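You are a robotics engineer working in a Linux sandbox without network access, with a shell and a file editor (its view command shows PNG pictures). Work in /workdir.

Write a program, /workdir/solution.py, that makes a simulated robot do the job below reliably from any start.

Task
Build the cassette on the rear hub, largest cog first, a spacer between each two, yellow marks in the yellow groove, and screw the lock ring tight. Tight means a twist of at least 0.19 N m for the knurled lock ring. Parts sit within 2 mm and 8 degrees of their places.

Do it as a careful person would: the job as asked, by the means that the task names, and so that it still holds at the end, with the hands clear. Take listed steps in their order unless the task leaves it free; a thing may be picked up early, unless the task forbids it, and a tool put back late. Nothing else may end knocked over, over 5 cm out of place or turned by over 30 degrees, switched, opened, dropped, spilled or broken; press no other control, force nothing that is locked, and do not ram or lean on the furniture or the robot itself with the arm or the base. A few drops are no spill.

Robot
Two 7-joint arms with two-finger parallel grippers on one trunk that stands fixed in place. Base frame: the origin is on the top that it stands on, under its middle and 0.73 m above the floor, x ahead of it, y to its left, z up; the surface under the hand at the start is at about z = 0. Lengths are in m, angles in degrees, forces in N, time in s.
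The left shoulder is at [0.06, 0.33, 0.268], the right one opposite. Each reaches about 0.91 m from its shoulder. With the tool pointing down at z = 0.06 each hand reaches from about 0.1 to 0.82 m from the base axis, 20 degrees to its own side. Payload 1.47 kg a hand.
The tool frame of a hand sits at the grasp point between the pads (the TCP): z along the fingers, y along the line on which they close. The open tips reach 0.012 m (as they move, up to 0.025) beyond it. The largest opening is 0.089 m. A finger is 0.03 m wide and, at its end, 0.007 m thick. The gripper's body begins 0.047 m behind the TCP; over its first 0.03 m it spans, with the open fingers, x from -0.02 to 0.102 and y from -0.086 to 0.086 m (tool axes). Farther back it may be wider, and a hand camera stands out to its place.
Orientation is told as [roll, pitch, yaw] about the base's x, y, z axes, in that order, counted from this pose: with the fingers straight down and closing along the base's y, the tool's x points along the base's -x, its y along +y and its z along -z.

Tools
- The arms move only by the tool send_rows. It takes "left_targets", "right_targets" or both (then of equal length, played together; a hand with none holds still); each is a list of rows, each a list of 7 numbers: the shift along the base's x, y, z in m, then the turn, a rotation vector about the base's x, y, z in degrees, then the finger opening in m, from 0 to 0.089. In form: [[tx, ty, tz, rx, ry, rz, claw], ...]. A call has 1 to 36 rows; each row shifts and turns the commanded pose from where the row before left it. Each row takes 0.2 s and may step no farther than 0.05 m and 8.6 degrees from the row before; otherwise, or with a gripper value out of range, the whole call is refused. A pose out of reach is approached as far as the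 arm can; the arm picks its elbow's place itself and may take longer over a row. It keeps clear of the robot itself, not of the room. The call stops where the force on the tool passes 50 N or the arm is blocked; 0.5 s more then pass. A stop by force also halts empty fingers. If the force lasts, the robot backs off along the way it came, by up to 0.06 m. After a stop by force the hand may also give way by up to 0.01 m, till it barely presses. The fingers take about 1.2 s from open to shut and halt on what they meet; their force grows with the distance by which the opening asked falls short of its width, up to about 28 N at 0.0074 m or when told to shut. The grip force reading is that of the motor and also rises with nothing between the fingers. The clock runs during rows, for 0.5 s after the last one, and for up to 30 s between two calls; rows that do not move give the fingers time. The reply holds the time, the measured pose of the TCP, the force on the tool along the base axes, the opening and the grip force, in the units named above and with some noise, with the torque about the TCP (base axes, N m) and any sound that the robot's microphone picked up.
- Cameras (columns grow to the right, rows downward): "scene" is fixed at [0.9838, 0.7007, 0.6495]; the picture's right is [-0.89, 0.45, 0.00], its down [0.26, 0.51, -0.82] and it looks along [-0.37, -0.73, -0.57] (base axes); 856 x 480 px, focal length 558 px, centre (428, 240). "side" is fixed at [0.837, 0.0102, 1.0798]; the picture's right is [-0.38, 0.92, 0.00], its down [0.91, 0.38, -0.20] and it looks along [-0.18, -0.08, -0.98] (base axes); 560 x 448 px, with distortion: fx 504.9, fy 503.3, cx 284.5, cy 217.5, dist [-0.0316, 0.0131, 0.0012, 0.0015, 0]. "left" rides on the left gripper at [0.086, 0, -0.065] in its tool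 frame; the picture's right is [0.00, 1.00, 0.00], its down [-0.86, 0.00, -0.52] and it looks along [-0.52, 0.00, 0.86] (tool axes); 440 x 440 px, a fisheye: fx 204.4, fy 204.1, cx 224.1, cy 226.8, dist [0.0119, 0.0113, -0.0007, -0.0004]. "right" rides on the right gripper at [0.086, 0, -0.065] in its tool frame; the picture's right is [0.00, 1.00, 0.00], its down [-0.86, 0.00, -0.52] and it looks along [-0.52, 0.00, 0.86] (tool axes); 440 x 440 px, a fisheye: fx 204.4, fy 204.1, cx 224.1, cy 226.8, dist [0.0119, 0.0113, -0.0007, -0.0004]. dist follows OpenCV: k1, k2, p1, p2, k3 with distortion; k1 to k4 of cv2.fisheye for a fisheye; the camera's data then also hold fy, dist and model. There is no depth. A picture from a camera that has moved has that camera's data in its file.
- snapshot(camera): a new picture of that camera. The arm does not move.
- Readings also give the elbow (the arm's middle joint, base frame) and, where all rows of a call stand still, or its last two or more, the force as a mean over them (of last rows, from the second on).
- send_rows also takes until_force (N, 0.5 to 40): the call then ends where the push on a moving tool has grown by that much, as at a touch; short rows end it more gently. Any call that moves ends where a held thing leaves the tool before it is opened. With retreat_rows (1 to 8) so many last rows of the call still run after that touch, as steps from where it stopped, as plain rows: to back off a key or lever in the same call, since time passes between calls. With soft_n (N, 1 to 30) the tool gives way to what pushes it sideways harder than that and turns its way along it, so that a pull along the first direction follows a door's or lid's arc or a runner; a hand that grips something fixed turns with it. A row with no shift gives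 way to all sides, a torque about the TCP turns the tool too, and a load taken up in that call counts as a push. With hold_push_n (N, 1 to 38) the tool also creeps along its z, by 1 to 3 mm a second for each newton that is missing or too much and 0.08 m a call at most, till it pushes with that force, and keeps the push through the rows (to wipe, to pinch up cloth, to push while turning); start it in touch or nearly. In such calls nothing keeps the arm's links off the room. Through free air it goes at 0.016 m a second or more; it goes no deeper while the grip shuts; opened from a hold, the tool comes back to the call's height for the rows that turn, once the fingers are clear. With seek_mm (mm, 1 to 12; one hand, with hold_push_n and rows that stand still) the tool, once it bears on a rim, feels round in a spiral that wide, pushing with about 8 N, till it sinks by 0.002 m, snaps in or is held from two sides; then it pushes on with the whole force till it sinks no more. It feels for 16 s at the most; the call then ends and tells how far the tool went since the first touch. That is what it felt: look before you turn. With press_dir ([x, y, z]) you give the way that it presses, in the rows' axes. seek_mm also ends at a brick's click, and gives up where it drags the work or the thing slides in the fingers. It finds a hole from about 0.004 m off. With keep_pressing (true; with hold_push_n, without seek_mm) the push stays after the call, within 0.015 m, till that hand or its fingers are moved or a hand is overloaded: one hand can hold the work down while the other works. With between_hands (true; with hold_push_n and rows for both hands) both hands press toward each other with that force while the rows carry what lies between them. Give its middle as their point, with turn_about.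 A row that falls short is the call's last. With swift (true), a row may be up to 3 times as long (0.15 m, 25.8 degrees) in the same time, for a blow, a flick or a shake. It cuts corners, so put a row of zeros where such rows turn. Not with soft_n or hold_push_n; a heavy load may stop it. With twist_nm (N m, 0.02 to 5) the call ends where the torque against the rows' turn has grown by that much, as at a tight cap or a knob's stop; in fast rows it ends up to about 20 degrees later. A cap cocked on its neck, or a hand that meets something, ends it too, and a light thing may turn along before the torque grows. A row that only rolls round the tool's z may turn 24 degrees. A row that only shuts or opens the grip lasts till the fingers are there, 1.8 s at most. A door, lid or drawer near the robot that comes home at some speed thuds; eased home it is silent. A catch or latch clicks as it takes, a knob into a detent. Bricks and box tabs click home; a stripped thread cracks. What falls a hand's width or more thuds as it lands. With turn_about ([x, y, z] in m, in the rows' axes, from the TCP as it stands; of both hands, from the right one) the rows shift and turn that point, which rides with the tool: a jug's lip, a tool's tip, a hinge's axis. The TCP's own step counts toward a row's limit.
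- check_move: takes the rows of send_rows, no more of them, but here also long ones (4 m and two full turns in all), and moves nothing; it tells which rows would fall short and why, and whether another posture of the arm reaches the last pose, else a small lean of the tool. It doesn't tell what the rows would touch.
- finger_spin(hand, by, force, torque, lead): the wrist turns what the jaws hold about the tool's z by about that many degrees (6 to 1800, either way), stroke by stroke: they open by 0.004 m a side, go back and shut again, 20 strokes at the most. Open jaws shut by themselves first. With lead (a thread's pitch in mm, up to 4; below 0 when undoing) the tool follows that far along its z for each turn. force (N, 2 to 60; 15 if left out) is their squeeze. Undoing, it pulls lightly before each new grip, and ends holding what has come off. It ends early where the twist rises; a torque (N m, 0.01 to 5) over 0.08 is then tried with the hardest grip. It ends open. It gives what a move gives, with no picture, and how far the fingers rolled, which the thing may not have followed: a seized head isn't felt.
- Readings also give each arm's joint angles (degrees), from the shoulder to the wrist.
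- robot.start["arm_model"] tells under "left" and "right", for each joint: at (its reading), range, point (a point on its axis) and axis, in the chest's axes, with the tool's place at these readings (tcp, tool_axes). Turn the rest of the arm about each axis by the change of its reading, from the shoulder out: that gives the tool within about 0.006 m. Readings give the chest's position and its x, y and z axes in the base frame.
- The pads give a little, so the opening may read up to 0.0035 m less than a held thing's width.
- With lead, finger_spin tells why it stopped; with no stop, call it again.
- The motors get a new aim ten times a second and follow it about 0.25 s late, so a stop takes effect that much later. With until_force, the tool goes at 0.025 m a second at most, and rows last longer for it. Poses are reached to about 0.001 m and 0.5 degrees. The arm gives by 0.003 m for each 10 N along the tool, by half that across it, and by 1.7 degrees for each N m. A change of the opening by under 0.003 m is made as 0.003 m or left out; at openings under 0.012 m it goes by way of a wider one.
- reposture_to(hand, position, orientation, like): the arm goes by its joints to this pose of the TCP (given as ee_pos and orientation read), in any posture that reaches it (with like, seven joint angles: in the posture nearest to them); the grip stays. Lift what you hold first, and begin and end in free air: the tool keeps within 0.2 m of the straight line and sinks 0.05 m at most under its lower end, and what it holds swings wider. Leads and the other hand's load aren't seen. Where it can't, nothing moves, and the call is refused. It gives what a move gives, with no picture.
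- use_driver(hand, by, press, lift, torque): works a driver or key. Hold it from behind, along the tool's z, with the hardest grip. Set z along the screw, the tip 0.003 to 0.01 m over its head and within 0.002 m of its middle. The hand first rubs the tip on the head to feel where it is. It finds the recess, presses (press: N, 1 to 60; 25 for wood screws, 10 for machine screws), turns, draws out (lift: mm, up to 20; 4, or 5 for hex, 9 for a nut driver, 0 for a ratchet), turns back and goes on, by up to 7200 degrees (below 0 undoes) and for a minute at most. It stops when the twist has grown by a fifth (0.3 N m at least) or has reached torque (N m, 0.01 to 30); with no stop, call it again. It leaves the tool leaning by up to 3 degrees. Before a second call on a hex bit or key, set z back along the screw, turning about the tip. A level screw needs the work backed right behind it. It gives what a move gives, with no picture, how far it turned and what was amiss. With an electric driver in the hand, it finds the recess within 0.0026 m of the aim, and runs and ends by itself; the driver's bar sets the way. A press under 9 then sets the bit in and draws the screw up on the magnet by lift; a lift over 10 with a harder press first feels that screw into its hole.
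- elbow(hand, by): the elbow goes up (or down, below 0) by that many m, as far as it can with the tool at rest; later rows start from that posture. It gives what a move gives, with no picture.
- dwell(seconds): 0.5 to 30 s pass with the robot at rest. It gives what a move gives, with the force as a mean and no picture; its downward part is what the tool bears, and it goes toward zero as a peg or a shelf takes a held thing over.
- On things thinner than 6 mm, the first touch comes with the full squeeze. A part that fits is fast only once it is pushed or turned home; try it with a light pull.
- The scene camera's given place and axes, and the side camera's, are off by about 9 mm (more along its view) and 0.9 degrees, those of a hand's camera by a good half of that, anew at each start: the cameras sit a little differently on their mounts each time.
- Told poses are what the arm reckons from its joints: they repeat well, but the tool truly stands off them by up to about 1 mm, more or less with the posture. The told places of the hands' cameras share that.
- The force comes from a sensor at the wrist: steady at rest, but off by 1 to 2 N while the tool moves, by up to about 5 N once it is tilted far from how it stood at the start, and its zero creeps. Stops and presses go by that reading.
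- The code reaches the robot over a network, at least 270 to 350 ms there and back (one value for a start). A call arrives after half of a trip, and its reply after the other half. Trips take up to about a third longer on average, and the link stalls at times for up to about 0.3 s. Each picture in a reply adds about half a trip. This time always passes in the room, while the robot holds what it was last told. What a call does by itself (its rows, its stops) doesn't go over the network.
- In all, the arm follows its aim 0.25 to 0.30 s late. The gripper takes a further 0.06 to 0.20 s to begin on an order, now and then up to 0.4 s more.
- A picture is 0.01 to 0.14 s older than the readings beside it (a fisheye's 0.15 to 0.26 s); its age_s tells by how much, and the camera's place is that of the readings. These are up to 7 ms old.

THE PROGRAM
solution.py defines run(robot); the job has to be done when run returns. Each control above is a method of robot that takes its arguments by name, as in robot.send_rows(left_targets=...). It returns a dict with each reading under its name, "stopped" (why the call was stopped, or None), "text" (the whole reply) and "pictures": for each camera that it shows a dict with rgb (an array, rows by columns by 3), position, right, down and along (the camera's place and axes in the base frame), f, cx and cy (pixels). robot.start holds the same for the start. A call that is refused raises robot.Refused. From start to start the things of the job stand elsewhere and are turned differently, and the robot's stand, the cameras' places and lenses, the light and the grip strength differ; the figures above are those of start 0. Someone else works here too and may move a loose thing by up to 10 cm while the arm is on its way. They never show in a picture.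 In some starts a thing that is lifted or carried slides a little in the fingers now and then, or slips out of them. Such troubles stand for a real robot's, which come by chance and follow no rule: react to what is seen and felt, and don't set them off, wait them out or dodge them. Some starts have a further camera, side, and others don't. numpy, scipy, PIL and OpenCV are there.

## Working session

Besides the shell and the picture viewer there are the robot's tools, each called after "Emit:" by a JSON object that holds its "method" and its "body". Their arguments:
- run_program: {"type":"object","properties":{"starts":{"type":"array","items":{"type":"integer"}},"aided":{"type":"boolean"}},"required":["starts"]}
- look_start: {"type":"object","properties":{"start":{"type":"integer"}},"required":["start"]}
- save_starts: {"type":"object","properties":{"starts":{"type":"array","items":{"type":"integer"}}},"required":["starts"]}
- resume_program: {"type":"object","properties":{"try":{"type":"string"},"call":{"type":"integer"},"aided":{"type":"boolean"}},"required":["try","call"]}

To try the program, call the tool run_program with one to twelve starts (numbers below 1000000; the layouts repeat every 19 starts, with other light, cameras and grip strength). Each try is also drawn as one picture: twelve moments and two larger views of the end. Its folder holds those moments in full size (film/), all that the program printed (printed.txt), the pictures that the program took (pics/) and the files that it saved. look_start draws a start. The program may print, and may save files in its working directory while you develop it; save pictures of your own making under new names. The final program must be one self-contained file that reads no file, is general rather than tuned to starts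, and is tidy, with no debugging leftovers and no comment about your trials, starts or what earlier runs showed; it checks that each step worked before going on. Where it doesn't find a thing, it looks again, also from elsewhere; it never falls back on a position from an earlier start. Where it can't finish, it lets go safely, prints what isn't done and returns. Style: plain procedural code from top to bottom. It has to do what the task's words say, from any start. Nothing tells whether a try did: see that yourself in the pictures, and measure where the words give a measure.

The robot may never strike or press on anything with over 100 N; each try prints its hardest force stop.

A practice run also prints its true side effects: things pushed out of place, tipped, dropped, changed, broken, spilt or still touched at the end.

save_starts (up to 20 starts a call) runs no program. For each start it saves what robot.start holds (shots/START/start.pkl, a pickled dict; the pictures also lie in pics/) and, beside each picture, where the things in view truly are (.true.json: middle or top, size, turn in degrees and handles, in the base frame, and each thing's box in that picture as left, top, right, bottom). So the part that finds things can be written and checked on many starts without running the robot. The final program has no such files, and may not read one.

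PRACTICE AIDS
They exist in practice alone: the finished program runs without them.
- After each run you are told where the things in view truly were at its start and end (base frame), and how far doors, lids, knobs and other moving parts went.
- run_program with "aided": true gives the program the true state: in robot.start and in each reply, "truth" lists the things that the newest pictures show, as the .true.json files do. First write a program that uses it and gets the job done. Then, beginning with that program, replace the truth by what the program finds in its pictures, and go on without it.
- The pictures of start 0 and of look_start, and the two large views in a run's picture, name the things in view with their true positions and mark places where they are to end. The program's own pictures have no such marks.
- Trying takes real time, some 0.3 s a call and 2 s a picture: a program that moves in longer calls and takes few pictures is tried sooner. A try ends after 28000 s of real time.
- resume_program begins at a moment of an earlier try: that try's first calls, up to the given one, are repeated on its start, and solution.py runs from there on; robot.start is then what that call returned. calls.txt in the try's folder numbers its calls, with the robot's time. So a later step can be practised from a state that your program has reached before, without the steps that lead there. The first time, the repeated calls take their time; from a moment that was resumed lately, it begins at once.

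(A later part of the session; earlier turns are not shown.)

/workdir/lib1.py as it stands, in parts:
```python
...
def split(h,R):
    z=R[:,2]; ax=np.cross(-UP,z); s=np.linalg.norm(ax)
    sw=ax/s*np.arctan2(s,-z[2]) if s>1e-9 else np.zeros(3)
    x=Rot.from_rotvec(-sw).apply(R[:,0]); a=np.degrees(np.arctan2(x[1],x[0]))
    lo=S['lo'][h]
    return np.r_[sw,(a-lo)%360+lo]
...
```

Emit:
{"method": "run_program", "body": {"starts": [5,7,9,24,26,10], "aided": true}}

```text
start 5: the program ran to its end; ended at 635 s after 399 calls; force stops 0; side effects: none; picture: runs/016_start5/film.png
truly, at the start (base frame, m): rear hub middle [0.575, 0.08, 0.068], turned 90.0 degrees; twenty eight tooth cog middle [0.474, -0.275, 0.067], turned -82.0 degrees; twenty four tooth cog middle [0.526, -0.268, 0.059], turned -82.0 degrees; twenty one tooth cog middle [0.68, -0.245, 0.053], turned -82.0 degrees; eighteen tooth cog middle [0.577, -0.26, 0.047], turned -82.0 degrees; sixteen tooth cog middle [0.629, -0.253, 0.043], turned -82.0 degrees; fourteen tooth cog middle [0.468, -0.145, 0.022], turned 133.0 degrees; thirteen tooth cog middle [0.65, -0.118, 0.022], turned 48.0 degrees; twelve tooth cog middle [0.559, -0.131, 0.022], turned 168.0 degrees; cassette spacer middle [0.608, 0.224, 0.023], turned 72.0 degrees; cassette spacer middle [0.633, 0.3, 0.023], turned 72.0 degrees; cassette spacer middle [0.658, 0.376, 0.023], turned 72.0 degrees; cassette spacer middle [0.532, 0.25, 0.023], turned 72.0 degrees; cassette spacer middle [0.557, 0.326, 0.023], turned 72.0 degrees; cassette spacer middle [0.583, 0.401, 0.023], turned 72.0 degrees; cassette spacer middle [0.456, 0.275, 0.023], turned 72.0 degrees
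truly, at the end (base frame, m): rear hub middle [0.53, 0.113, 0.068], turned 96.0 degrees; twenty eight tooth cog middle [0.474, -0.275, 0.067], turned -82.0 degrees; twenty four tooth cog middle [0.526, -0.268, 0.059], turned -82.0 degrees; twenty one tooth cog middle [0.68, -0.245, 0.053], turned -82.0 degrees; eighteen tooth cog middle [0.577, -0.26, 0.047], turned -82.0 degrees; sixteen tooth cog middle [0.629, -0.253, 0.043], turned -82.0 degrees; fourteen tooth cog middle [0.468, -0.145, 0.022], turned 133.0 degrees; thirteen tooth cog middle [0.65, -0.118, 0.022], turned 48.0 degrees; twelve tooth cog middle [0.559, -0.131, 0.022], turned 168.0 degrees; cassette spacer middle [0.611, 0.226, 0.023], turned 70.0 degrees; cassette spacer middle [0.637, 0.301, 0.023], turned 70.0 degrees; cassette spacer middle [0.661, 0.379, 0.023], turned 70.0 degrees; cassette spacer middle [0.535, 0.251, 0.023], turned 70.0 degrees; cassette spacer middle [0.56, 0.326, 0.023], turned 70.0 degrees; cassette spacer middle [0.584, 0.402, 0.023], turned 70.0 degrees; cassette spacer middle [0.459, 0.276, 0.023], turned 70.0 degrees

start 7: the program ran to its end; ended at 601 s after 384 calls; force stops 0; side effects: none; picture: runs/016_start7/film.png
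truly, at the start (base frame, m): rear hub middle [0.424, -0.015, 0.068], turned 82.0 degrees; twenty eight tooth cog middle [0.385, -0.3, 0.067], turned -93.0 degrees; twenty four tooth cog middle [0.437, -0.303, 0.059], turned -93.0 degrees; twenty one tooth cog middle [0.592, -0.31, 0.053], turned -93.0 degrees; eighteen tooth cog middle [0.488, -0.305, 0.047], turned -93.0 degrees; sixteen tooth cog middle [0.54, -0.308, 0.043], turned -93.0 degrees; fourteen tooth cog middle [0.403, -0.171, 0.022], turned 122.0 degrees; thirteen tooth cog middle [0.587, -0.18, 0.022], turned 37.0 degrees; twelve tooth cog middle [0.495, -0.175, 0.022], turned 157.0 degrees; cassette spacer middle [0.551, 0.122, 0.023], turned 87.0 degrees; cassette spacer middle [0.556, 0.202, 0.023], turned 87.0 degrees; cassette spacer middle [0.561, 0.282, 0.023], turned 87.0 degrees; cassette spacer middle [0.472, 0.127, 0.023], turned 87.0 degrees; cassette spacer middle [0.476, 0.207, 0.023], turned 87.0 degrees; cassette spacer middle [0.481, 0.287, 0.023], turned 87.0 degrees; cassette spacer middle [0.392, 0.132, 0.023], turned 87.0 degrees
truly, at the end (base frame, m): rear hub middle [0.521, -0.026, 0.068], turned 83.0 degrees; twenty eight tooth cog middle [0.385, -0.3, 0.067], turned -93.0 degrees; twenty four tooth cog middle [0.437, -0.303, 0.059], turned -93.0 degrees; twenty one tooth cog middle [0.592, -0.31, 0.053], turned -93.0 degrees; eighteen tooth cog middle [0.488, -0.305, 0.047], turned -93.0 degrees; sixteen tooth cog middle [0.54, -0.308, 0.043], turned -93.0 degrees; fourteen tooth cog middle [0.403, -0.171, 0.022], turned 122.0 degrees; thirteen tooth cog middle [0.587, -0.18, 0.022], turned 37.0 degrees; twelve tooth cog middle [0.495, -0.175, 0.022], turned 157.0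 degrees; cassette spacer middle [0.554, 0.123, 0.023], turned 88.0 degrees; cassette spacer middle [0.556, 0.203, 0.023], turned 89.0 degrees; cassette spacer middle [0.562, 0.284, 0.023], turned 89.0 degrees; cassette spacer middle [0.479, 0.119, 0.019], turned 88.0 degrees; cassette spacer middle [0.482, 0.213, 0.02], turned 93.0 degrees; cassette spacer middle [0.48, 0.284, 0.023], turned 88.0 degrees; cassette spacer middle [0.393, 0.129, 0.023], turned 89.0 degrees

start 9: the program ran to its end; ended at 554 s after 342 calls; force stops 0; side effects: none; picture: runs/016_start9/film.png
truly, at the start (base frame, m): rear hub middle [0.598, 0.083, 0.068], turned 64.0 degrees; twenty eight tooth cog middle [0.489, -0.219, 0.067], turned -94.0 degrees; twenty four tooth cog middle [0.541, -0.223, 0.059], turned -94.0 degrees; twenty one tooth cog middle [0.697, -0.234, 0.053], turned -94.0 degrees; eighteen tooth cog middle [0.593, -0.226, 0.047], turned -94.0 degrees; sixteen tooth cog middle [0.645, -0.23, 0.043], turned -94.0 degrees; fourteen tooth cog middle [0.51, -0.09, 0.022], turned 121.0 degrees; thirteen tooth cog middle [0.694, -0.103, 0.022], turned 36.0 degrees; twelve tooth cog middle [0.602, -0.097, 0.022], turned 156.0 degrees; cassette spacer middle [0.68, 0.22, 0.023], turned 90.0 degrees; cassette spacer middle [0.68, 0.3, 0.023], turned 90.0 degrees; cassette spacer middle [0.68, 0.38, 0.023], turned 90.0 degrees; cassette spacer middle [0.6, 0.22, 0.023], turned 90.0 degrees; cassette spacer middle [0.6, 0.3, 0.023], turned 90.0 degrees; cassette spacer middle [0.6, 0.38, 0.023], turned 90.0 degrees; cassette spacer middle [0.52, 0.22, 0.023], turned 90.0 degrees
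truly, at the end (base frame, m): rear hub middle [0.598, 0.083, 0.068], turned 64.0 degrees; twenty eight tooth cog middle [0.489, -0.219, 0.067], turned -94.0 degrees; twenty four tooth cog middle [0.541, -0.223, 0.059], turned -94.0 degrees; twenty one tooth cog middle [0.697, -0.234, 0.053], turned -94.0 degrees; eighteen tooth cog middle [0.593, -0.226, 0.047], turned -94.0 degrees; sixteen tooth cog middle [0.645, -0.23, 0.043], turned -94.0 degrees; fourteen tooth cog middle [0.51, -0.09, 0.022], turned 121.0 degrees; thirteen tooth cog middle [0.694, -0.103, 0.022], turned 36.0 degrees; twelve tooth cog middle [0.602, -0.097, 0.022], turned 156.0 degrees; cassette spacer middle [0.679, 0.22, 0.023], turned 90.0 degrees; cassette spacer middle [0.674, 0.306, 0.019], turned 89.0 degrees; cassette spacer middle [0.68, 0.38, 0.023], turned 90.0 degrees; cassette spacer middle [0.601, 0.22, 0.023], turned 90.0 degrees; cassette spacer middle [0.601, 0.302, 0.023], turned 90.0 degrees; cassette spacer middle [0.607, 0.373, 0.019], turned 84.0 degrees; cassette spacer middle [0.518, 0.221, 0.023], turned 90.0 degrees

start 24: the program ran to its end; ended at 621 s after 385 calls; force stops 0; side effects: none; picture: runs/016_start24/film.png
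truly, at the start (base frame, m): rear hub middle [0.575, 0.08, 0.068], turned 90.0 degrees; twenty eight tooth cog middle [0.474, -0.275, 0.067], turned -82.0 degrees; twenty four tooth cog middle [0.526, -0.268, 0.059], turned -82.0 degrees; twenty one tooth cog middle [0.68, -0.245, 0.053], turned -82.0 degrees; eighteen tooth cog middle [0.577, -0.26, 0.047], turned -82.0 degrees; sixteen tooth cog middle [0.629, -0.253, 0.043], turned -82.0 degrees; fourteen tooth cog middle [0.468, -0.145, 0.022], turned 133.0 degrees; thirteen tooth cog middle [0.65, -0.118, 0.022], turned 48.0 degrees; twelve tooth cog middle [0.559, -0.131, 0.022], turned 168.0 degrees; cassette spacer middle [0.608, 0.224, 0.023], turned 72.0 degrees; cassette spacer middle [0.633, 0.3, 0.023], turned 72.0 degrees; cassette spacer middle [0.658, 0.376, 0.023], turned 72.0 degrees; cassette spacer middle [0.532, 0.25, 0.023], turned 72.0 degrees; cassette spacer middle [0.557, 0.326, 0.023], turned 72.0 degrees; cassette spacer middle [0.583, 0.401, 0.023], turned 72.0 degrees; cassette spacer middle [0.456, 0.275, 0.023], turned 72.0 degrees
truly, at the end (base frame, m): rear hub middle [0.575, 0.08, 0.068], turned 90.0 degrees; twenty eight tooth cog middle [0.474, -0.275, 0.067], turned -82.0 degrees; twenty four tooth cog middle [0.526, -0.268, 0.059], turned -82.0 degrees; twenty one tooth cog middle [0.68, -0.245, 0.053], turned -82.0 degrees; eighteen tooth cog middle [0.577, -0.26, 0.047], turned -82.0 degrees; sixteen tooth cog middle [0.629, -0.253, 0.043], turned -82.0 degrees; fourteen tooth cog middle [0.468, -0.145, 0.022], turned 133.0 degrees; thirteen tooth cog middle [0.65, -0.118, 0.022], turned 48.0 degrees; twelve tooth cog middle [0.559, -0.131, 0.022], turned 168.0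 degrees; cassette spacer middle [0.612, 0.227, 0.023], turned 70.0 degrees; cassette spacer middle [0.637, 0.301, 0.023], turned 70.0 degrees; cassette spacer middle [0.662, 0.377, 0.023], turned 70.0 degrees; cassette spacer middle [0.532, 0.257, 0.02], turned 67.0 degrees; cassette spacer middle [0.561, 0.328, 0.023], turned 71.0 degrees; cassette spacer middle [0.585, 0.4, 0.023], turned 71.0 degrees; cassette spacer middle [0.459, 0.276, 0.023], turned 71.0 degrees

start 26: the program ran to its end; ended at 277 s after 170 calls; force stops 0; side effects: none; picture: runs/016_start26/film.png
truly, at the start (base frame, m): rear hub middle [0.424, -0.016, 0.068], turned 82.0 degrees; twenty eight tooth cog middle [0.385, -0.3, 0.067], turned -93.0 degrees; twenty four tooth cog middle [0.436, -0.303, 0.059], turned -93.0 degrees; twenty one tooth cog middle [0.592, -0.311, 0.053], turned -93.0 degrees; eighteen tooth cog middle [0.488, -0.305, 0.047], turned -93.0 degrees; sixteen tooth cog middle [0.54, -0.308, 0.043], turned -93.0 degrees; fourteen tooth cog middle [0.403, -0.171, 0.022], turned 122.0 degrees; thirteen tooth cog middle [0.587, -0.18, 0.022], turned 37.0 degrees; twelve tooth cog middle [0.495, -0.176, 0.022], turned 157.0 degrees; cassette spacer middle [0.551, 0.122, 0.023], turned 87.0 degrees; cassette spacer middle [0.556, 0.202, 0.023], turned 87.0 degrees; cassette spacer middle [0.561, 0.282, 0.023], turned 87.0 degrees; cassette spacer middle [0.472, 0.127, 0.023], turned 87.0 degrees; cassette spacer middle [0.476, 0.207, 0.023], turned 87.0 degrees; cassette spacer middle [0.481, 0.287, 0.023], turned 87.0 degrees; cassette spacer middle [0.392, 0.132, 0.023], turned 87.0 degrees
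truly, at the end (base frame, m): rear hub middle [0.501, -0.037, 0.068], turned 79.0 degrees; twenty eight tooth cog middle [0.385, -0.3, 0.067], turned -93.0 degrees; twenty four tooth cog middle [0.436, -0.303, 0.059], turned -93.0 degrees; twenty one tooth cog middle [0.592, -0.311, 0.053], turned -93.0 degrees; eighteen tooth cog middle [0.488, -0.305, 0.047], turned -93.0 degrees; sixteen tooth cog middle [0.54, -0.308, 0.043], turned -93.0 degrees; fourteen tooth cog middle [0.403, -0.171, 0.022], turned 122.0 degrees; thirteen tooth cog middle [0.587, -0.18, 0.022], turned 37.0 degrees; twelve tooth cog middle [0.495, -0.176, 0.022], turned 157.0 degrees; cassette spacer middle [0.532, 0.129, 0.02], turned 74.0 degrees; cassette spacer middle [0.543, 0.201, 0.023], turned 86.0 degrees; cassette spacer middle [0.548, 0.28, 0.023], turned 88.0 degrees; cassette spacer middle [0.465, 0.133, 0.019], turned 94.0 degrees; cassette spacer middle [0.466, 0.208, 0.023], turned 85.0 degrees; cassette spacer middle [0.469, 0.287, 0.023], turned 86.0 degrees; cassette spacer middle [0.377, 0.134, 0.023], turned 86.0 degrees

start 10: the program ran to its end; ended at 629 s after 384 calls; force stops 0; side effects: none; picture: runs/016_start10/film.png
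truly, at the start (base frame, m): rear hub middle [0.549, 0.095, 0.068], turned -86.0 degrees; twenty eight tooth cog middle [0.497, -0.209, 0.067], turned -90.0 degrees; twenty four tooth cog middle [0.549, -0.209, 0.059], turned -90.0 degrees; twenty one tooth cog middle [0.705, -0.21, 0.053], turned -90.0 degrees; eighteen tooth cog middle [0.601, -0.209, 0.047], turned -90.0 degrees; sixteen tooth cog middle [0.653, -0.21, 0.043], turned -90.0 degrees; fourteen tooth cog middle [0.51, -0.079, 0.022], turned 125.0 degrees; thirteen tooth cog middle [0.694, -0.08, 0.022], turned 40.0 degrees; twelve tooth cog middle [0.602, -0.079, 0.022], turned 160.0 degrees; cassette spacer middle [0.685, 0.256, 0.023], turned 96.0 degrees; cassette spacer middle [0.677, 0.335, 0.023], turned 96.0 degrees; cassette spacer middle [0.669, 0.415, 0.023], turned 96.0 degrees; cassette spacer middle [0.605, 0.248, 0.023], turned 96.0 degrees; cassette spacer middle [0.597, 0.328, 0.023], turned 96.0 degrees; cassette spacer middle [0.59, 0.407, 0.023], turned 96.0 degrees; cassette spacer middle [0.525, 0.24, 0.023], turned 96.0 degrees
truly, at the end (base frame, m): rear hub middle [0.549, 0.095, 0.068], turned -86.0 degrees; twenty eight tooth cog middle [0.497, -0.209, 0.067], turned -90.0 degrees; twenty four tooth cog middle [0.549, -0.209, 0.059], turned -90.0 degrees; twenty one tooth cog middle [0.705, -0.21, 0.053], turned -90.0 degrees; eighteen tooth cog middle [0.601, -0.209, 0.047], turned -90.0 degrees; sixteen tooth cog middle [0.653, -0.21, 0.043], turned -90.0 degrees; fourteen tooth cog middle [0.51, -0.079, 0.022], turned 125.0 degrees; thirteen tooth cog middle [0.694, -0.08, 0.022], turned 40.0 degrees; twelve tooth cog middle [0.602, -0.079, 0.022], turned 160.0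 degrees; cassette spacer middle [0.684, 0.258, 0.023], turned 96.0 degrees; cassette spacer middle [0.676, 0.336, 0.023], turned 90.0 degrees; cassette spacer middle [0.669, 0.417, 0.023], turned 94.0 degrees; cassette spacer middle [0.611, 0.256, 0.019], turned 93.0 degrees; cassette spacer middle [0.603, 0.335, 0.019], turned 93.0 degrees; cassette spacer middle [0.59, 0.41, 0.023], turned 90.0 degrees; cassette spacer middle [0.524, 0.243, 0.023], turned 90.0 degrees
```

```bash
cd /workdir; python3 - <<'E'
import re,numpy as np
np.set_printoptions(precision=1,suppress=True,linewidth=200)
num=lambda l:[float(x) for x in re.findall(r'-?\d+\.?\d*(?:e-?\d+)?',l.split('] ',1)[1])]
for s in (5,7,9,24,26,10):
    print('==',s)
    for l in open(f'runs/016_start{s}/log.txt'):
        if '] pick' in l:
            n=num(l); d=np.array(n[10:13]); r=np.array(n[13:16])
            if n[9]<0.55 or np.abs(d).max()>2.6 or np.abs(r).max()>3: print(l.split(']')[0],'k%d v%d j%d t%.0f w%.4f'%tuple(n[:5]),'f',np.array(n[5:8]),'s%.2f q%.2f'%(n[8],n[9]),d,r)
        elif 'go miss' not in l and 'real' not in l: print(l.strip()[:150])
E
```

```text
== 5
[26s c14 p5] cal left 0.822 0.42 [-2.29  9.57  4.97 -0.12  0.03 -0.23] [566.35  81.06   0.  ] 0.286
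[44s c23 p7 k0 v0 j0 t2 w0.0413 f [-0.3  0.   3.3] s0.66 q0.57 [-1.  -0.6  2.9] [0.2 2.2 0. ]
[82s c47 p13 k1 v1 j4 t12 w0.0413 f [ 0.4 -0.5  2. ] s0.69 q0.61 [-0.6 -0.4  3. ] [-0.2  3.2 -0. ]
[101s c60 p15 k2 v2 j0 t2 w0.0413 f [ 0.9 -0.3  0.1] s0.65 q0.57 [-0.7 -1.7  3.3] [-1.   2.4 -0. ]
[136s c81 p20 k3 v0 j2 t8 w0.0413 f [ 0.3 -0.5  0.4] s0.63 q0.53 [-2.1  0.1  3.4] [-0.2  2.6  0. ]
[191s c115 p27 k5 v2 j0 t2 w0.0416 f [ 0.6 -0.5  0.3] s0.64 q0.48 [ 0.2 -0.5 -1.5] [-0.6 -7.5 -0.1]
[196s c118 p28 k5 v2 j2 t7 w0.0416 f [ 0.6 -0.5  0.3] s0.66 q0.57 [-0.9 -0.   4.2] [ 0.1 10.3 -0. ]
[218s c133 p31 k6 v0 j0 t2 w0.0413 f [ 0.6 -0.5  0.4] s0.65 q0.52 [-2.1 -0.7  3.6] [0.5 1.6 0. ]
[223s c136 p32 k6 v0 j2 t6 w0.0413 f [ 0.6 -0.5  0.4] s0.67 q0.51 [ 1.3  0.2 -1.5] [-0.3  1.1  0. ]
[247s c151 p35 k7 v1 j0 t2 w0.0413 f [ 0.3 -0.5  1.9] s0.72 q0.61 [-0.9 -0.1  3.3] [-0.5  3.   0. ]
[285s c176 p41 k8 v2 j4 t12 w0.0413 f [ 0.7 -0.8  0.7] s0.74 q0.87 [ 0.1 -1.6 -0.5] [ 0.6 -4.2  0. ]
[304s c188 p43 k9 v0 j0 t2 w0.0413 f [ 0.4 -1.   0.6] s0.59 q0.55 [-2.1 -0.3  3.3] [-1.1  1.3  0. ]
[308s c191 p44 k9 v0 j2 t6 w0.0413 f [ 0.4 -1.   0.6] s0.66 q0.54 [ 1.1 -0.1 -1.4] [ 0.6  1.2 -0. ]
[312s c194 p45 k9 v0 j4 t11 w0.0413 f [ 0.4 -1.   0.6] s0.74 q0.53 [ 0.4 -0.5 -0.2] [ 0.1  0.4 -0. ]
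[334s c206 p47 k10 v1 j0 t2 w0.0413 f [ 0.3 -0.3  0.2] s0.67 q0.59 [-1.5 -1.6  3.4] [-0.4  2.8 -0. ]
[364s c225 p51 k11 v2 j0 t2 w0.0413 f [ 0.8 -0.7  0.1] s0.65 q0.59 [-0.7  0.2  2.9] [-0.5  2.8 -0. ]
[392s c243 p55 k12 v0 j0 t2 w0.0413 f [ 0.6 -0.5  1.9] s0.61 q0.44 [ 0.5  0.2 -1. ] [-0.4 -7.5 -0. ]
[396s c246 p56 k12 v0 j2 t6 w0.0413 f [ 0.6 -0.5  1.9] s0.63 q0.83 [ 0.7  0.1 -0.1] [0.1 7.5 0. ]
[419s c261 p59 k13 v1 j0 t2 w0.0413 f [ 0.8 -0.7  0.4] s0.68 q0.61 [-1.3 -0.9  3.1] [-0.9  2.7  0. ]
[458s c286 p65 k14 v2 j4 t11 w0.0413 f [ 0.1 -0.5 -0.1] s0.70 q0.57 [-0.5 -0.1  3.9] [0.9 3.  0. ]
[476s c298 p67 k15 v0 j0 t2 w0.0413 f [ 0.5 -0.5  0.3] s0.66 q0.56 [-0.9 -0.1  3.2] [ 0.2  2.4 -0. ]
[513s c322 p73 k16 v1 j4 t11 w0.0413 f [ 0.3 -0.5 -0.4] s0.68 q0.59 [-0.4 -0.3  4. ] [-0.6  3.4 -0. ]
[544s c341 p77 k17 v2 j4 t13 w0.0413 f [ 0.1 -0.2  0.2] s0.73 q0.62 [-1.3 -0.1  3.9] [ 0.1  3.4 -0. ]
[562s c353 p79 k18 v0 j0 t2 w0.0413 f [ 2.  -0.5  2.4] s0.64 q0.56 [-0.9 -0.1  2.8] [-0.3  2.3 -0. ]
[592s c371 p83 k19 v1 j0 t3 w0.0413 f [ 0.8 -0.6  0. ] s0.64 q0.48 [-0.1 -0.8 -2. ] [-0.5 -8.  -0. ]
[596s c374 p84 k19 v1 j2 t7 w0.0413 f [ 0.8 -0.6  0. ] s0.70 q0.60 [-1.3  0.6  4.6] [-0.4 11.  -0. ]
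[625s c393 p88 k20 v2 j2 t7 w0.0413 f [1.2 0.  0.2] s0.68 q0.60 [-2.   0.3  3.8] [-0.6  2.8  0. ]
== 7
[27s c14 p5] cal left 0.768 0.372 [-3.39  3.24 -5.87 -0.09 -0.41 -0.34] [425.5  -15.34   0.  ] -7.61
[127s c78 p19 k3 v0 j0 t2 w0.0413 f [0.1 0.1 0.3] s0.71 q0.57 [ 0.1 -1.4  0.8] [ 1.1  3.8 -0. ]
[191s c121 p29 k5 v2 j4 t11 w0.0416 f [0.3 0.2 0. ] s0.67 q0.65 [-2.8 -1.5  2.5] [ 0.2  1.  -0. ]
[244s c154 p36 k7 v1 j2 t7 w0.0416 f [0.2 0.3 0.6] s0.73 q0.66 [-2.4 -0.1  2.9] [-0.6 -0.6 -0. ]
[305s c194 p45 k9 v0 j4 t11 w0.0413 f [0.2 0.4 0.3] s0.62 q0.52 [-2.2 -0.3  4.8] [ 0.1  1.7 -0. ]
[476s c304 p69 k15 v0 j4 t12 w0.0413 f [-0.1  0.2  3.1] s0.66 q0.57 [-2.5 -0.5  5. ] [-1.   1.6  0. ]
[515s c329 p74] gone 17 0.45 0.299
[530s c338 p76 k18 v0 j0 t2 w0.0413 f [-0.7  0.6  3.4] s0.70 q0.61 [-0.1 -0.4  1. ] [-1.   3.2 -0. ]
== 9
[29s c14 p5] cal left 0.823 0.881 [ 0.03 -3.23 -6.59  0.18 -0.09 -0.3 ] [598.68  82.59   0.  ] -25.98
[47s c23 p7 k0 v0 j0 t2 w0.0412 f [-0.6 -0.2  2.6] s0.65 q0.56 [0.3 0.2 0.6] [-0.2  3.3  0. ]
[109s c63 p16 k2 v2 j2 t7 w0.0412 f [-0.4 -0.3  0.6] s0.66 q0.57 [-4.7  0.8  4.5] [-3.1  3.  -0. ]
[114s c66 p17 k2 v2 j4 t12 w0.0412 f [-0.4 -0.3  0.6] s0.66 q0.40 [ 4.  -2.  -1.4] [-3.7 -1.4  0.2]
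[134s c78 p19 k3 v0 j0 t2 w0.0412 f [-1.2 -0.3  2.7] s0.70 q0.24 [ 2.1 -0.2  0.8] [-0.8 -0.9  0. ]
[144s c84 p21 k3 v0 j4 t11 w0.0412 f [-1.2 -0.3  2.7] s0.67 q0.43 [ 2.6 -2.  -1. ] [-3.  -3.1 -0. ]
[171s c102 p25 k4 v1 j4 t11 w0.0412 f [-0.6 -0.4  0.3] s0.76 q0.84 [-0.3 -1.1  2.8] [ 0.5 -0.5  0. ]
[200s c121 p29 k5 v2 j4 t12 w0.0412 f [-0.5 -0.3  0.4] s0.61 q0.32 [ 1.9 -0.6 -0.3] [-2.6 -0.1  0.1]
[220s c133 p31 k6 v0 j0 t2 w0.0412 f [-0.2 -0.4  0.3] s0.65 q0.27 [ 2.9  0.  -0.3] [-3.6  1.6 -0. ]
[231s c139 p33 k6 v0 j4 t13 w0.0412 f [-0.2 -0.4  0.3] s0.64 q0.25 [ 2.9 -1.4  1. ] [-0.5 -0.8 -0. ]
[280s c170 p39 k8 v2 j0 t2 w0.0412 f [-0.6 -0.4  0.4] s0.67 q0.61 [0.9 1.5 0.5] [-2.2  3.3 -0. ]
[300s c183 p42] gone 9 0.432 0.329
[305s c187 p43] gone 10 0.451 0.299
[325s c200 p46 k11 v2 j2 t7 w0.0412 f [-0.7 -0.6  0.4] s0.63 q0.53 [-3.1  0.3  4.5] [-0.2  1.9 -0. ]
[348s c215 p49 k12 v0 j0 t2 w0.0412 f [-0.4 -0.5  2.2] s0.53 q0.63 [0.  1.1 0.8] [0.  3.2 0. ]
[353s c218 p50 k12 v0 j2 t7 w0.0412 f [-0.4 -0.5  2.2] s0.70 q0.27 [1.5 0.6 0.3] [-0.5 -1.1  0. ]
[358s c221 p51 k12 v0 j4 t12 w0.0412 f [-0.4 -0.5  2.2] s0.67 q0.32 [ 1.1 -0.4  0.4] [-1.7 -1.4  0.1]
[378s c233 p53 k13 v1 j0 t2 w0.0412 f [-0.2 -0.3  0.3] s0.64 q0.59 [-1.7  0.9  3.8] [0.3 2.1 0. ]
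[382s c236 p54 k13 v1 j2 t7 w0.0412 f [-0.2 -0.3  0.3] s0.72 q0.35 [-1.5  0.1  0.9] [-0.5 -1.3  0. ]
[387s c239 p55 k13 v1 j4 t12 w0.0412 f [-0.2 -0.3  0.3] s0.70 q0.33 [-1.1 -0.2  1.2] [-0.5 -1.5  0. ]
[418s c258 p59 k14 v2 j4 t12 w0.0412 f [-0.4 -0.3 -0.1] s0.67 q0.63 [-1.4 -1.1  4. ] [0.4 2.4 0. ]
[459s c283 p64] gone 16 0.41 0.297
[466s c287 p65] gone 17 0.442 0.37
[510s c314 p71 k19 v1 j0 t2 w0.0412 f [-0.8 -0.3  0.5] s0.53 q0.65 [0.1 1.2 1.7] [-0.8  3.2 -0. ]
[547s c339 p77 k20 v2 j4 t11 w0.0412 f [-0.8 -0.4  0.1] s0.68 q0.33 [-3.8 -0.6  6.8] [-0.8 -0.7 -0. ]
== 24
[27s c14 p5] cal left 0.809 0.89 [-2.49  4.47  0.02 -0.43  0.33 -0.23] [575.27  79.19   0.  ] 0.126
[49s c26 p8 k0 v0 j2 t7 w0.0413 f [ 0.1 -0.1  0.1] s0.68 q0.54 [-2.4  0.1  4.2] [-0.6  2.5  0. ]
[81s c47 p13 k1 v1 j4 t11 w0.0413 f [0.1 0.  0.1] s0.70 q0.61 [-1.9 -0.4  3.6] [ 0.2  3.1 -0. ]
[140s c84 p21 k3 v0 j4 t11 w0.0413 f [0.2 0.  0.2] s0.78 q0.80 [ 0.1 -0.5 -0. ] [-0.5 -3.2 -0. ]
[159s c96 p23 k4 v1 j0 t2 w0.0415 f [0.1 0.1 0.4] s0.64 q0.56 [-2.1 -0.1  3.6] [ 0.   2.2 -0. ]
[198s c121 p29 k5 v2 j4 t12 w0.0415 f [0.2 0.3 0.4] s0.68 q0.54 [-2.4  0.   4. ] [-0.2  2.2 -0. ]
[286s c173 p40 k8 v2 j2 t7 w0.0413 f [-0.8  0.3  0.5] s0.72 q0.59 [-1.4  0.5  3.9] [-0.6  3.   0. ]
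[290s c176 p41 k8 v2 j4 t12 w0.0413 f [-0.8  0.3  0.5] s0.75 q0.85 [ 0.9 -0.3 -2.1] [ 0.6 -7.7  0. ]
[319s c194 p45 k9 v0 j4 t12 w0.0413 f [0.2 0.2 0.3] s0.78 q0.83 [ 0.8 -0.9 -0.1] [-0.3 -3.1 -0. ]
[369s c225 p51 k11 v2 j0 t2 w0.0413 f [0.  0.3 0.3] s0.67 q0.60 [-1.8  0.3  3.9] [0.3 2.3 0. ]
[402s c246 p56 k12 v0 j2 t7 w0.0413 f [-0.1  0.5  0.3] s0.63 q0.56 [-1.2  0.   3.5] [-0.3  2.8  0. ]
[570s c353 p79 k18 v0 j0 t2 w0.0413 f [-0.8  0.2  0.6] s0.58 q0.54 [-2.5  1.2  3.2] [-0.   2.2 -0. ]
[591s c366 p82] gone 19 0.736 0.438
== 26
[28s c14 p5] cal left 0.813 0.372 [-2.77 -2.54 -2.28  0.27  0.18 -0.07] [431.73 -10.56   0.  ] -7.78
[45s c23 p7 k0 v0 j0 t2 w0.0412 f [1.7 0.6 3.3] s0.72 q0.26 [ 1.1 -5.3  0.5] [-0.8 -0.7 -0. ]
[50s c26 p8 k0 v0 j2 t7 w0.0412 f [1.7 0.6 3.3] s0.74 q0.31 [ 0.4 -5.   0.4] [-0.7 -0.6 -0. ]
[55s c29 p9 k0 v0 j4 t12 w0.0412 f [1.7 0.6 3.3] s0.76 q0.30 [ 0.5 -5.9  0.6] [-0.9 -0.6 -0. ]
[74s c41 p11 k1 v1 j0 t2 w0.0412 f [-0.2  0.1  0.2] s0.73 q0.94 [-0.  -5.6 -1.2] [-1.2  0.2 -0. ]
[83s c47 p13 k1 v1 j4 t12 w0.0412 f [-0.2  0.1  0.2] s0.71 q0.63 [-2.  -0.2  3.8] [ 0.4  2.5 -0. ]
[104s c60 p15 k2 v2 j0 t2 w0.0412 f [0.8 0.4 0.3] s0.73 q0.90 [-0.8 -5.8 -1.5] [-0.8 -0.6  0. ]
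[113s c66 p17 k2 v2 j4 t12 w0.0412 f [0.8 0.4 0.3] s0.67 q0.57 [-2.  -0.5  3.9] [ 0.3  2.2 -0. ]
[132s c78 p19 k3 v0 j0 t2 w0.0412 f [2.2 0.8 2.5] s0.70 q0.30 [ 1.7 -4.4  1.2] [-1.8 -1.3 -0. ]
[137s c81 p20 k3 v0 j2 t7 w0.0412 f [2.2 0.8 2.5] s0.72 q0.63 [-0.2 -3.9  0.7] [-0.4  3.1  0. ]
[152s c91 p22] gone 4 0.122 0.206
[157s c95 p23] gone 5 0.167 0.153
[163s c99 p24] gone 6 0.168 0.196
[171s c103 p25] gone 7 0.148 0.183
[186s c113 p27 k8 v2 j0 t2 w0.0364 f [ 1.6 -0.1  1.1] s0.16 q0.14 [-3.6  8.2 -4.1] [ -0.1 -40.2  -0. ]
[191s c116 p28 k8 v2 j2 t7 w0.0364 f [ 1.6 -0.1  1.1] s0.20 q0.15 [3.8 4.6 5.5] [ 0.8  0.4 -0. ]
[196s c119 p29 k8 v2 j4 t12 w0.0364 f [ 1.6 -0.1  1.1] s0.21 q0.24 [-2.9 -0.1 -0.8] [ 0. -9.  0.]
[207s c126 p30] gone 9 0.619 0.404
[213s c130 p31] gone 10 0.0987 0.0901
[219s c134 p32] gone 11 0.104 0.0493
[225s c138 p33] gone 12 0.0988 0.0655
[232s c142 p34] gone 13 0.0951 0.117
[238s c146 p35] gone 14 0.138 0.133
[244s c150 p36] gone 15 0.116 0.106
[251s c154 p37] gone 16 0.658 0.347
[256s c158 p38] gone 17 0.0961 0.0588
[263s c162 p39] gone 18 0.126 0.12
[269s c166 p40] gone 19 0.0967 0.0746
[276s c170 p41] gone 20 0.107 0.121
== 10
[25s c14 p5] cal left 0.766 0.881 [-0.41 -0.99  0.36 -0.44 -0.24 -0.3 ] [548.59  94.16   0.  ] -176.55
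[47s c26 p8 k0 v0 j2 t6 w0.0417 f [0.1 0.  0.3] s0.59 q0.53 [-0.   0.6  0.5] [-2.7  3.6  0. ]
[52s c29 p9 k0 v0 j4 t11 w0.0417 f [0.1 0.  0.3] s0.70 q0.84 [-0.3 -0.  -0.1] [ 1.9 -3.4  0. ]
[76s c44 p12 k1 v1 j2 t6 w0.0417 f [-0.4  0.1  0.6] s0.73 q0.68 [-2.1  0.1  2.6] [-0.1 -1.8  0. ]
[133s c78 p19 k3 v0 j0 t2 w0.0417 f [-0.2  0.1  0.4] s0.65 q0.58 [-0.3  0.6  0.8] [1.3 3.5 0. ]
[144s c84 p21 k3 v0 j4 t13 w0.0417 f [-0.2  0.1  0.4] s0.73 q0.64 [ 0.9 -0.6 -0.3] [ 0.1 -3.1  0. ]
[196s c115 p27 k5 v2 j0 t2 w0.0417 f [-0.5  0.4  0.6] s0.66 q0.57 [-2.5  0.7  4.1] [-0.5  2.2  0. ]
[226s c133 p31 k6 v0 j0 t2 w0.0417 f [-0.1  0.3  0.5] s0.57 q0.53 [-2.  -1.2  3.6] [-0.2  2.2  0. ]
[262s c157 p37 k7 v1 j4 t11 w0.0417 f [-0.4  0.3  0.3] s0.73 q0.76 [-1.6 -0.6  2.6] [-0.3 -1.1 -0. ]
[286s c173 p40 k8 v2 j2 t7 w0.0417 f [-0.1  0.2  0.7] s0.72 q0.56 [-2.8 -0.8  4.3] [ 0.5  2.4 -0. ]
[291s c176 p41 k8 v2 j4 t11 w0.0417 f [-0.1  0.2  0.7] s0.70 q0.54 [ 1.3 -0.2 -0.8] [0.1 0.8 0. ]
[309s c188 p43 k9 v0 j0 t2 w0.0412 f [0.  0.1 0.5] s0.66 q0.22 [ 2.2 -0.1  1.6] [-0.2 -0.7  0. ]
[314s c191 p44 k9 v0 j2 t6 w0.0412 f [0.  0.1 0.5] s0.64 q0.52 [-3.8  0.2  4. ] [-1.  4. -0.]
[347s c212 p49 k10 v1 j4 t11 w0.0417 f [-0.2  0.2  0.6] s0.65 q0.69 [-3.3 -0.   2.2] [0.6 1.  0. ]
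[378s c231 p53 k11 v2 j4 t12 w0.0417 f [-0.2 -0.1  0.6] s0.66 q0.47 [-2.8 -0.2  4.3] [ 1.4  2.9 -0. ]
[400s c243 p55 k12 v0 j0 t2 w0.0412 f [-0.4 -0.1  0.5] s0.55 q0.53 [-3.   0.5  4. ] [-0.7  1.9  0. ]
[429s c261 p59 k13 v1 j0 t2 w0.0417 f [-0.6  0.2  0.5] s0.65 q0.57 [-2.5  0.1  4.2] [-0.4  1.8 -0. ]
[439s c267 p61 k13 v1 j4 t12 w0.0417 f [-0.6  0.2  0.5] s0.67 q0.61 [ 0.3 -0.7 -0.5] [-1.1  3.9  0.1]
[471s c286 p65 k14 v2 j4 t13 w0.0417 f [-0.6  0.1  0.2] s0.70 q0.52 [-2.7 -0.4  4.3] [-0.1  2.2  0. ]
[489s c298 p67 k15 v0 j0 t2 w0.0417 f [-0.5  0.1  0.4] s0.60 q0.62 [-0.6 -0.9  1.3] [-0.1  3.6 -0. ]
[553s c338 p76 k17 v2 j2 t7 w0.0412 f [-0.3  0.1  0.3] s0.71 q0.64 [-0.9 -0.3  2.9] [ 1.3 -1.5  0. ]
[579s c353 p79 k18 v0 j0 t2 w0.0417 f [-0.1  0.2  0.6] s0.63 q0.22 [ 2.4 -1.4  0.6] [-1.3  0.3  0. ]
[608s c371 p83 k19 v1 j0 t2 w0.0412 f [-0.5  0.2  0.6] s0.67 q0.60 [-3.   0.1  4.2] [-0.4  2.1 -0. ]
[628s c384 p86] gone 20 0.698 0.379
```

```bash
cd /workdir && ls && wc -l src/*.py && cat mk.sh && cat src/v0.py
```

```text
__pycache__
ba.py
cal1.py
cal2.py
cmd.py
crop.py
dev.py
e.py
fnd.py
geo.py
ikx.py
lib0.py
lib1.py
mk.sh
mont.py
mounts.pkl
pics
pv.py
rk.py
runs
shots
show.py
shp.py
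shp2.py
solution.py
src
start0
t.py
tmp.py
tr.py
tv.py
v
   34 src/dbg.py
  465 src/m.py
  134 src/v0.py
  116 src/v1.py
  749 total
#!/bin/bash
# usage: mk.sh [experiment file]
cd /workdir; cat src/v0.py src/v1.py src/m.py src/dbg.py $1 | grep -v '^from v[01] import' > solution.py; python3 -m py_compile solution.py
import cv2
import numpy as np
from scipy.spatial.transform import Rotation

UP = np.array([0.0, 0.0, 1.0])
ANY, BLUE, YELLOW, DARK, BRIGHT, RED = range(6)
TINTS = np.array([[0, 0, 0], [-1, 0, 1], [0.6, 0.4, -1], [-0.4, -0.4, -0.4], [0.4, 0.4, 0.4], [1, -0.7, -0.3]], np.float32)


def heading(azimuth):
    return np.array([np.cos(np.radians(azimuth)), np.sin(np.radians(azimuth)), 0.0])


def turn(vector):
    return Rotation.from_rotvec(vector, degrees=True).as_matrix()


def wrap(angle, period=360.0):
    return (angle + period / 2) % period - period / 2


def make_view(picture):
    image = cv2.GaussianBlur(picture["rgb"].astype(np.float32), (0, 0), 0.6)
    axes = np.array([picture["right"], picture["down"], picture["along"]], float)
    return dict(image=image, position=np.array(picture["position"], float), axes=Rotation.from_matrix(axes).as_matrix(),
                focal=np.array([picture["f"], picture["fy"]]), centre=np.array([picture["cx"], picture["cy"]]),
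                dist=np.array(picture["dist"], float))


def mounted(view, mount):
    return dict(view, position=view["position"] + mount[:3] @ view["axes"], axes=turn(mount[3:6]) @ view["axes"])


def project(view, points):
    local = (points - view["position"]) @ view["axes"].T
    radius = np.hypot(local[..., 0], local[..., 1]) + 1e-12
    angle = np.arctan2(radius, local[..., 2])
    bent = angle * np.polyval([*view["dist"][3::-1], 1.0], angle ** 2)
    return view["centre"] + view["focal"] * local[..., :2] * (bent / radius)[..., None]


def in_picture(view, pixels):
    size = np.array(view["image"].shape[1::-1])
    return (np.linalg.norm(pixels - view["centre"], axis=-1) < 232) & ((pixels > 3) & (pixels < size - 4)).all(axis=-1)


def sample(view, pixels):
    pixels = pixels.astype(np.float32)
    return cv2.remap(view["image"], pixels[..., 0], pixels[..., 1], cv2.INTER_CUBIC, borderMode=cv2.BORDER_REPLICATE)


def outline(points, z, kind, depth=0.0, step=0.001):
    closed = np.vstack([points, points[:1]])
    along = np.r_[0, np.cumsum(np.linalg.norm(np.diff(closed, axis=0), axis=1))]
    count = int(along[-1] / step)
    at = (np.arange(count) + 0.5) * along[-1] / count
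    before, here, after = (np.c_[np.interp((at + d) % along[-1], along, closed[:, 0]), np.interp((at + d) % along[-1], along, closed[:, 1])] for d in (-step / 2, 0, step / 2))
    chord = after - before
    length = np.linalg.norm(chord, axis=1)
    rows = np.c_[here, np.full(count, z), chord[:, 1] / length, -chord[:, 0] / length, np.zeros(count), np.full(count, depth), np.full(count, kind)]
    return rows[length > 0.95 * step]


def circle(radius, centre=(0, 0)):
    angle = np.linspace(0, 2 * np.pi, 180, endpoint=False)
    return np.c_[np.cos(angle), np.sin(angle)] * radius + centre


def box(x0, x1, half):
    return np.array([[x0, -half], [x1, -half], [x1, half], [x0, half]])


def find_edges(view, shape, origin, axes, reach, hidden=None):
    points = origin + shape[:, :3] @ axes.T
    normals = shape[:, 3:6] @ axes.T
    sight = view["position"] - points
    local = shape[:, :3] - (shape[:, 6] * ((sight * normals).sum(axis=1) > 0))[:, None] * UP
    local[:, 2] *= np.sign((view["position"] - origin) @ axes[:, 2])
    points = origin + local @ axes.T
    pixels = project(view, points)
    tangent = project(view, points + 1e-4 * np.cross(axes[:, 2], normals)) - pixels
    across = tangent[:, ::-1] * [1, -1] / np.linalg.norm(tangent, axis=1)[:, None]
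    across *= np.sign(((project(view, points + 1e-4 * normals) - pixels) * across).sum(axis=1))[:, None]
    keep = in_picture(view, pixels)
    if hidden is not None:
        keep &= ~hidden(view["position"], points)
    local, pixels, across, kind = local[keep], pixels[keep], across[keep], shape[keep, 7].astype(int)
    if not keep.any():
        return local, pixels, across, np.zeros(0)
    offsets = np.arange(-reach - 1, reach + 1.01, 0.5)
    profile = sample(view, pixels[:, None] + offsets[:, None] * across[:, None])
    slope = profile[:, :-2] - profile[:, 2:]
    slope = np.where((kind == ANY)[:, None], np.linalg.norm(slope, axis=2) * 0.7, np.einsum("ntc,nc->nt", slope, TINTS[kind]))
    inner = slope[:, 1:-1]
    peaks = np.where((inner >= slope[:, :-2]) & (inner > slope[:, 2:]), inner, 0)
    best = np.argmax(peaks * np.exp(-0.5 * (offsets[2:-2] / reach) ** 2), axis=1)
    index = np.arange(len(best))
    low, top, high = slope[index, best], slope[index, best + 1], slope[index, best + 2]
    shift = offsets[best + 2] + 0.25 * np.clip((high - low) / np.maximum(2 * top - low - high, 1e-6), -1, 1)
    weight = np.clip((peaks[index, best] - 2) / 8, 0, 1)
    return local, pixels + shift[:, None] * across, across, weight


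def fit(scene, guess, spread, reaches=(3, 2, 1.5, 1.5), hidden=None):
    guess, spread = np.array(guess, float), np.array(spread, float)
    x = guess.copy()
    for reach in reaches:
        edges = [find_edges(*item, reach, hidden) for item in scene(x)]

        def misses(x):
            return np.concatenate([((project(view, origin + local @ axes.T) - found) * across).sum(axis=1)
                                   for (view, _, origin, axes), (local, found, across, _) in zip(scene(x), edges)])

        weight = np.concatenate([edge[3] for edge in edges])
        miss = misses(x)
        slopes = np.array([(misses(x + step) - miss) / 0.01 for step in np.diag(0.01 * spread)]).T
        change = np.zeros(len(x))
        for scale in np.geomspace(reach, max(0.3, reach / 5), 8):
            trust = weight / (1 + ((miss + slopes @ change) / scale) ** 2) ** 2
            change = -np.linalg.solve(slopes.T @ (trust[:, None] * slopes) + np.eye(len(x)),
                                      slopes.T @ (trust * miss) + (x - guess) / spread)
        x += change * spread
    miss = miss + slopes @ change
    fit.last = (edges, miss, weight)
    return x, float((weight * (np.abs(miss) < 0.6)).sum() / max(len(miss), 30))


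def behind_cylinder(eye, points, centre, radius, low, high):
    ray = eye - points
    rise = np.where(np.abs(ray[:, 2]) < 1e-6, 1e-6, ray[:, 2])
    limits = np.clip(np.sort([(low - points[:, 2]) / rise, (high - points[:, 2]) / rise], axis=0), 0, 1)
    offset = points[:, :2] - centre[:2]
    nearest = np.clip(-(offset * ray[:, :2]).sum(axis=1) / ((ray[:, :2] ** 2).sum(axis=1) + 1e-12), *limits)
    return (limits[1] > limits[0]) & (np.linalg.norm(offset + nearest[:, None] * ray[:, :2], axis=1) < radius)
```

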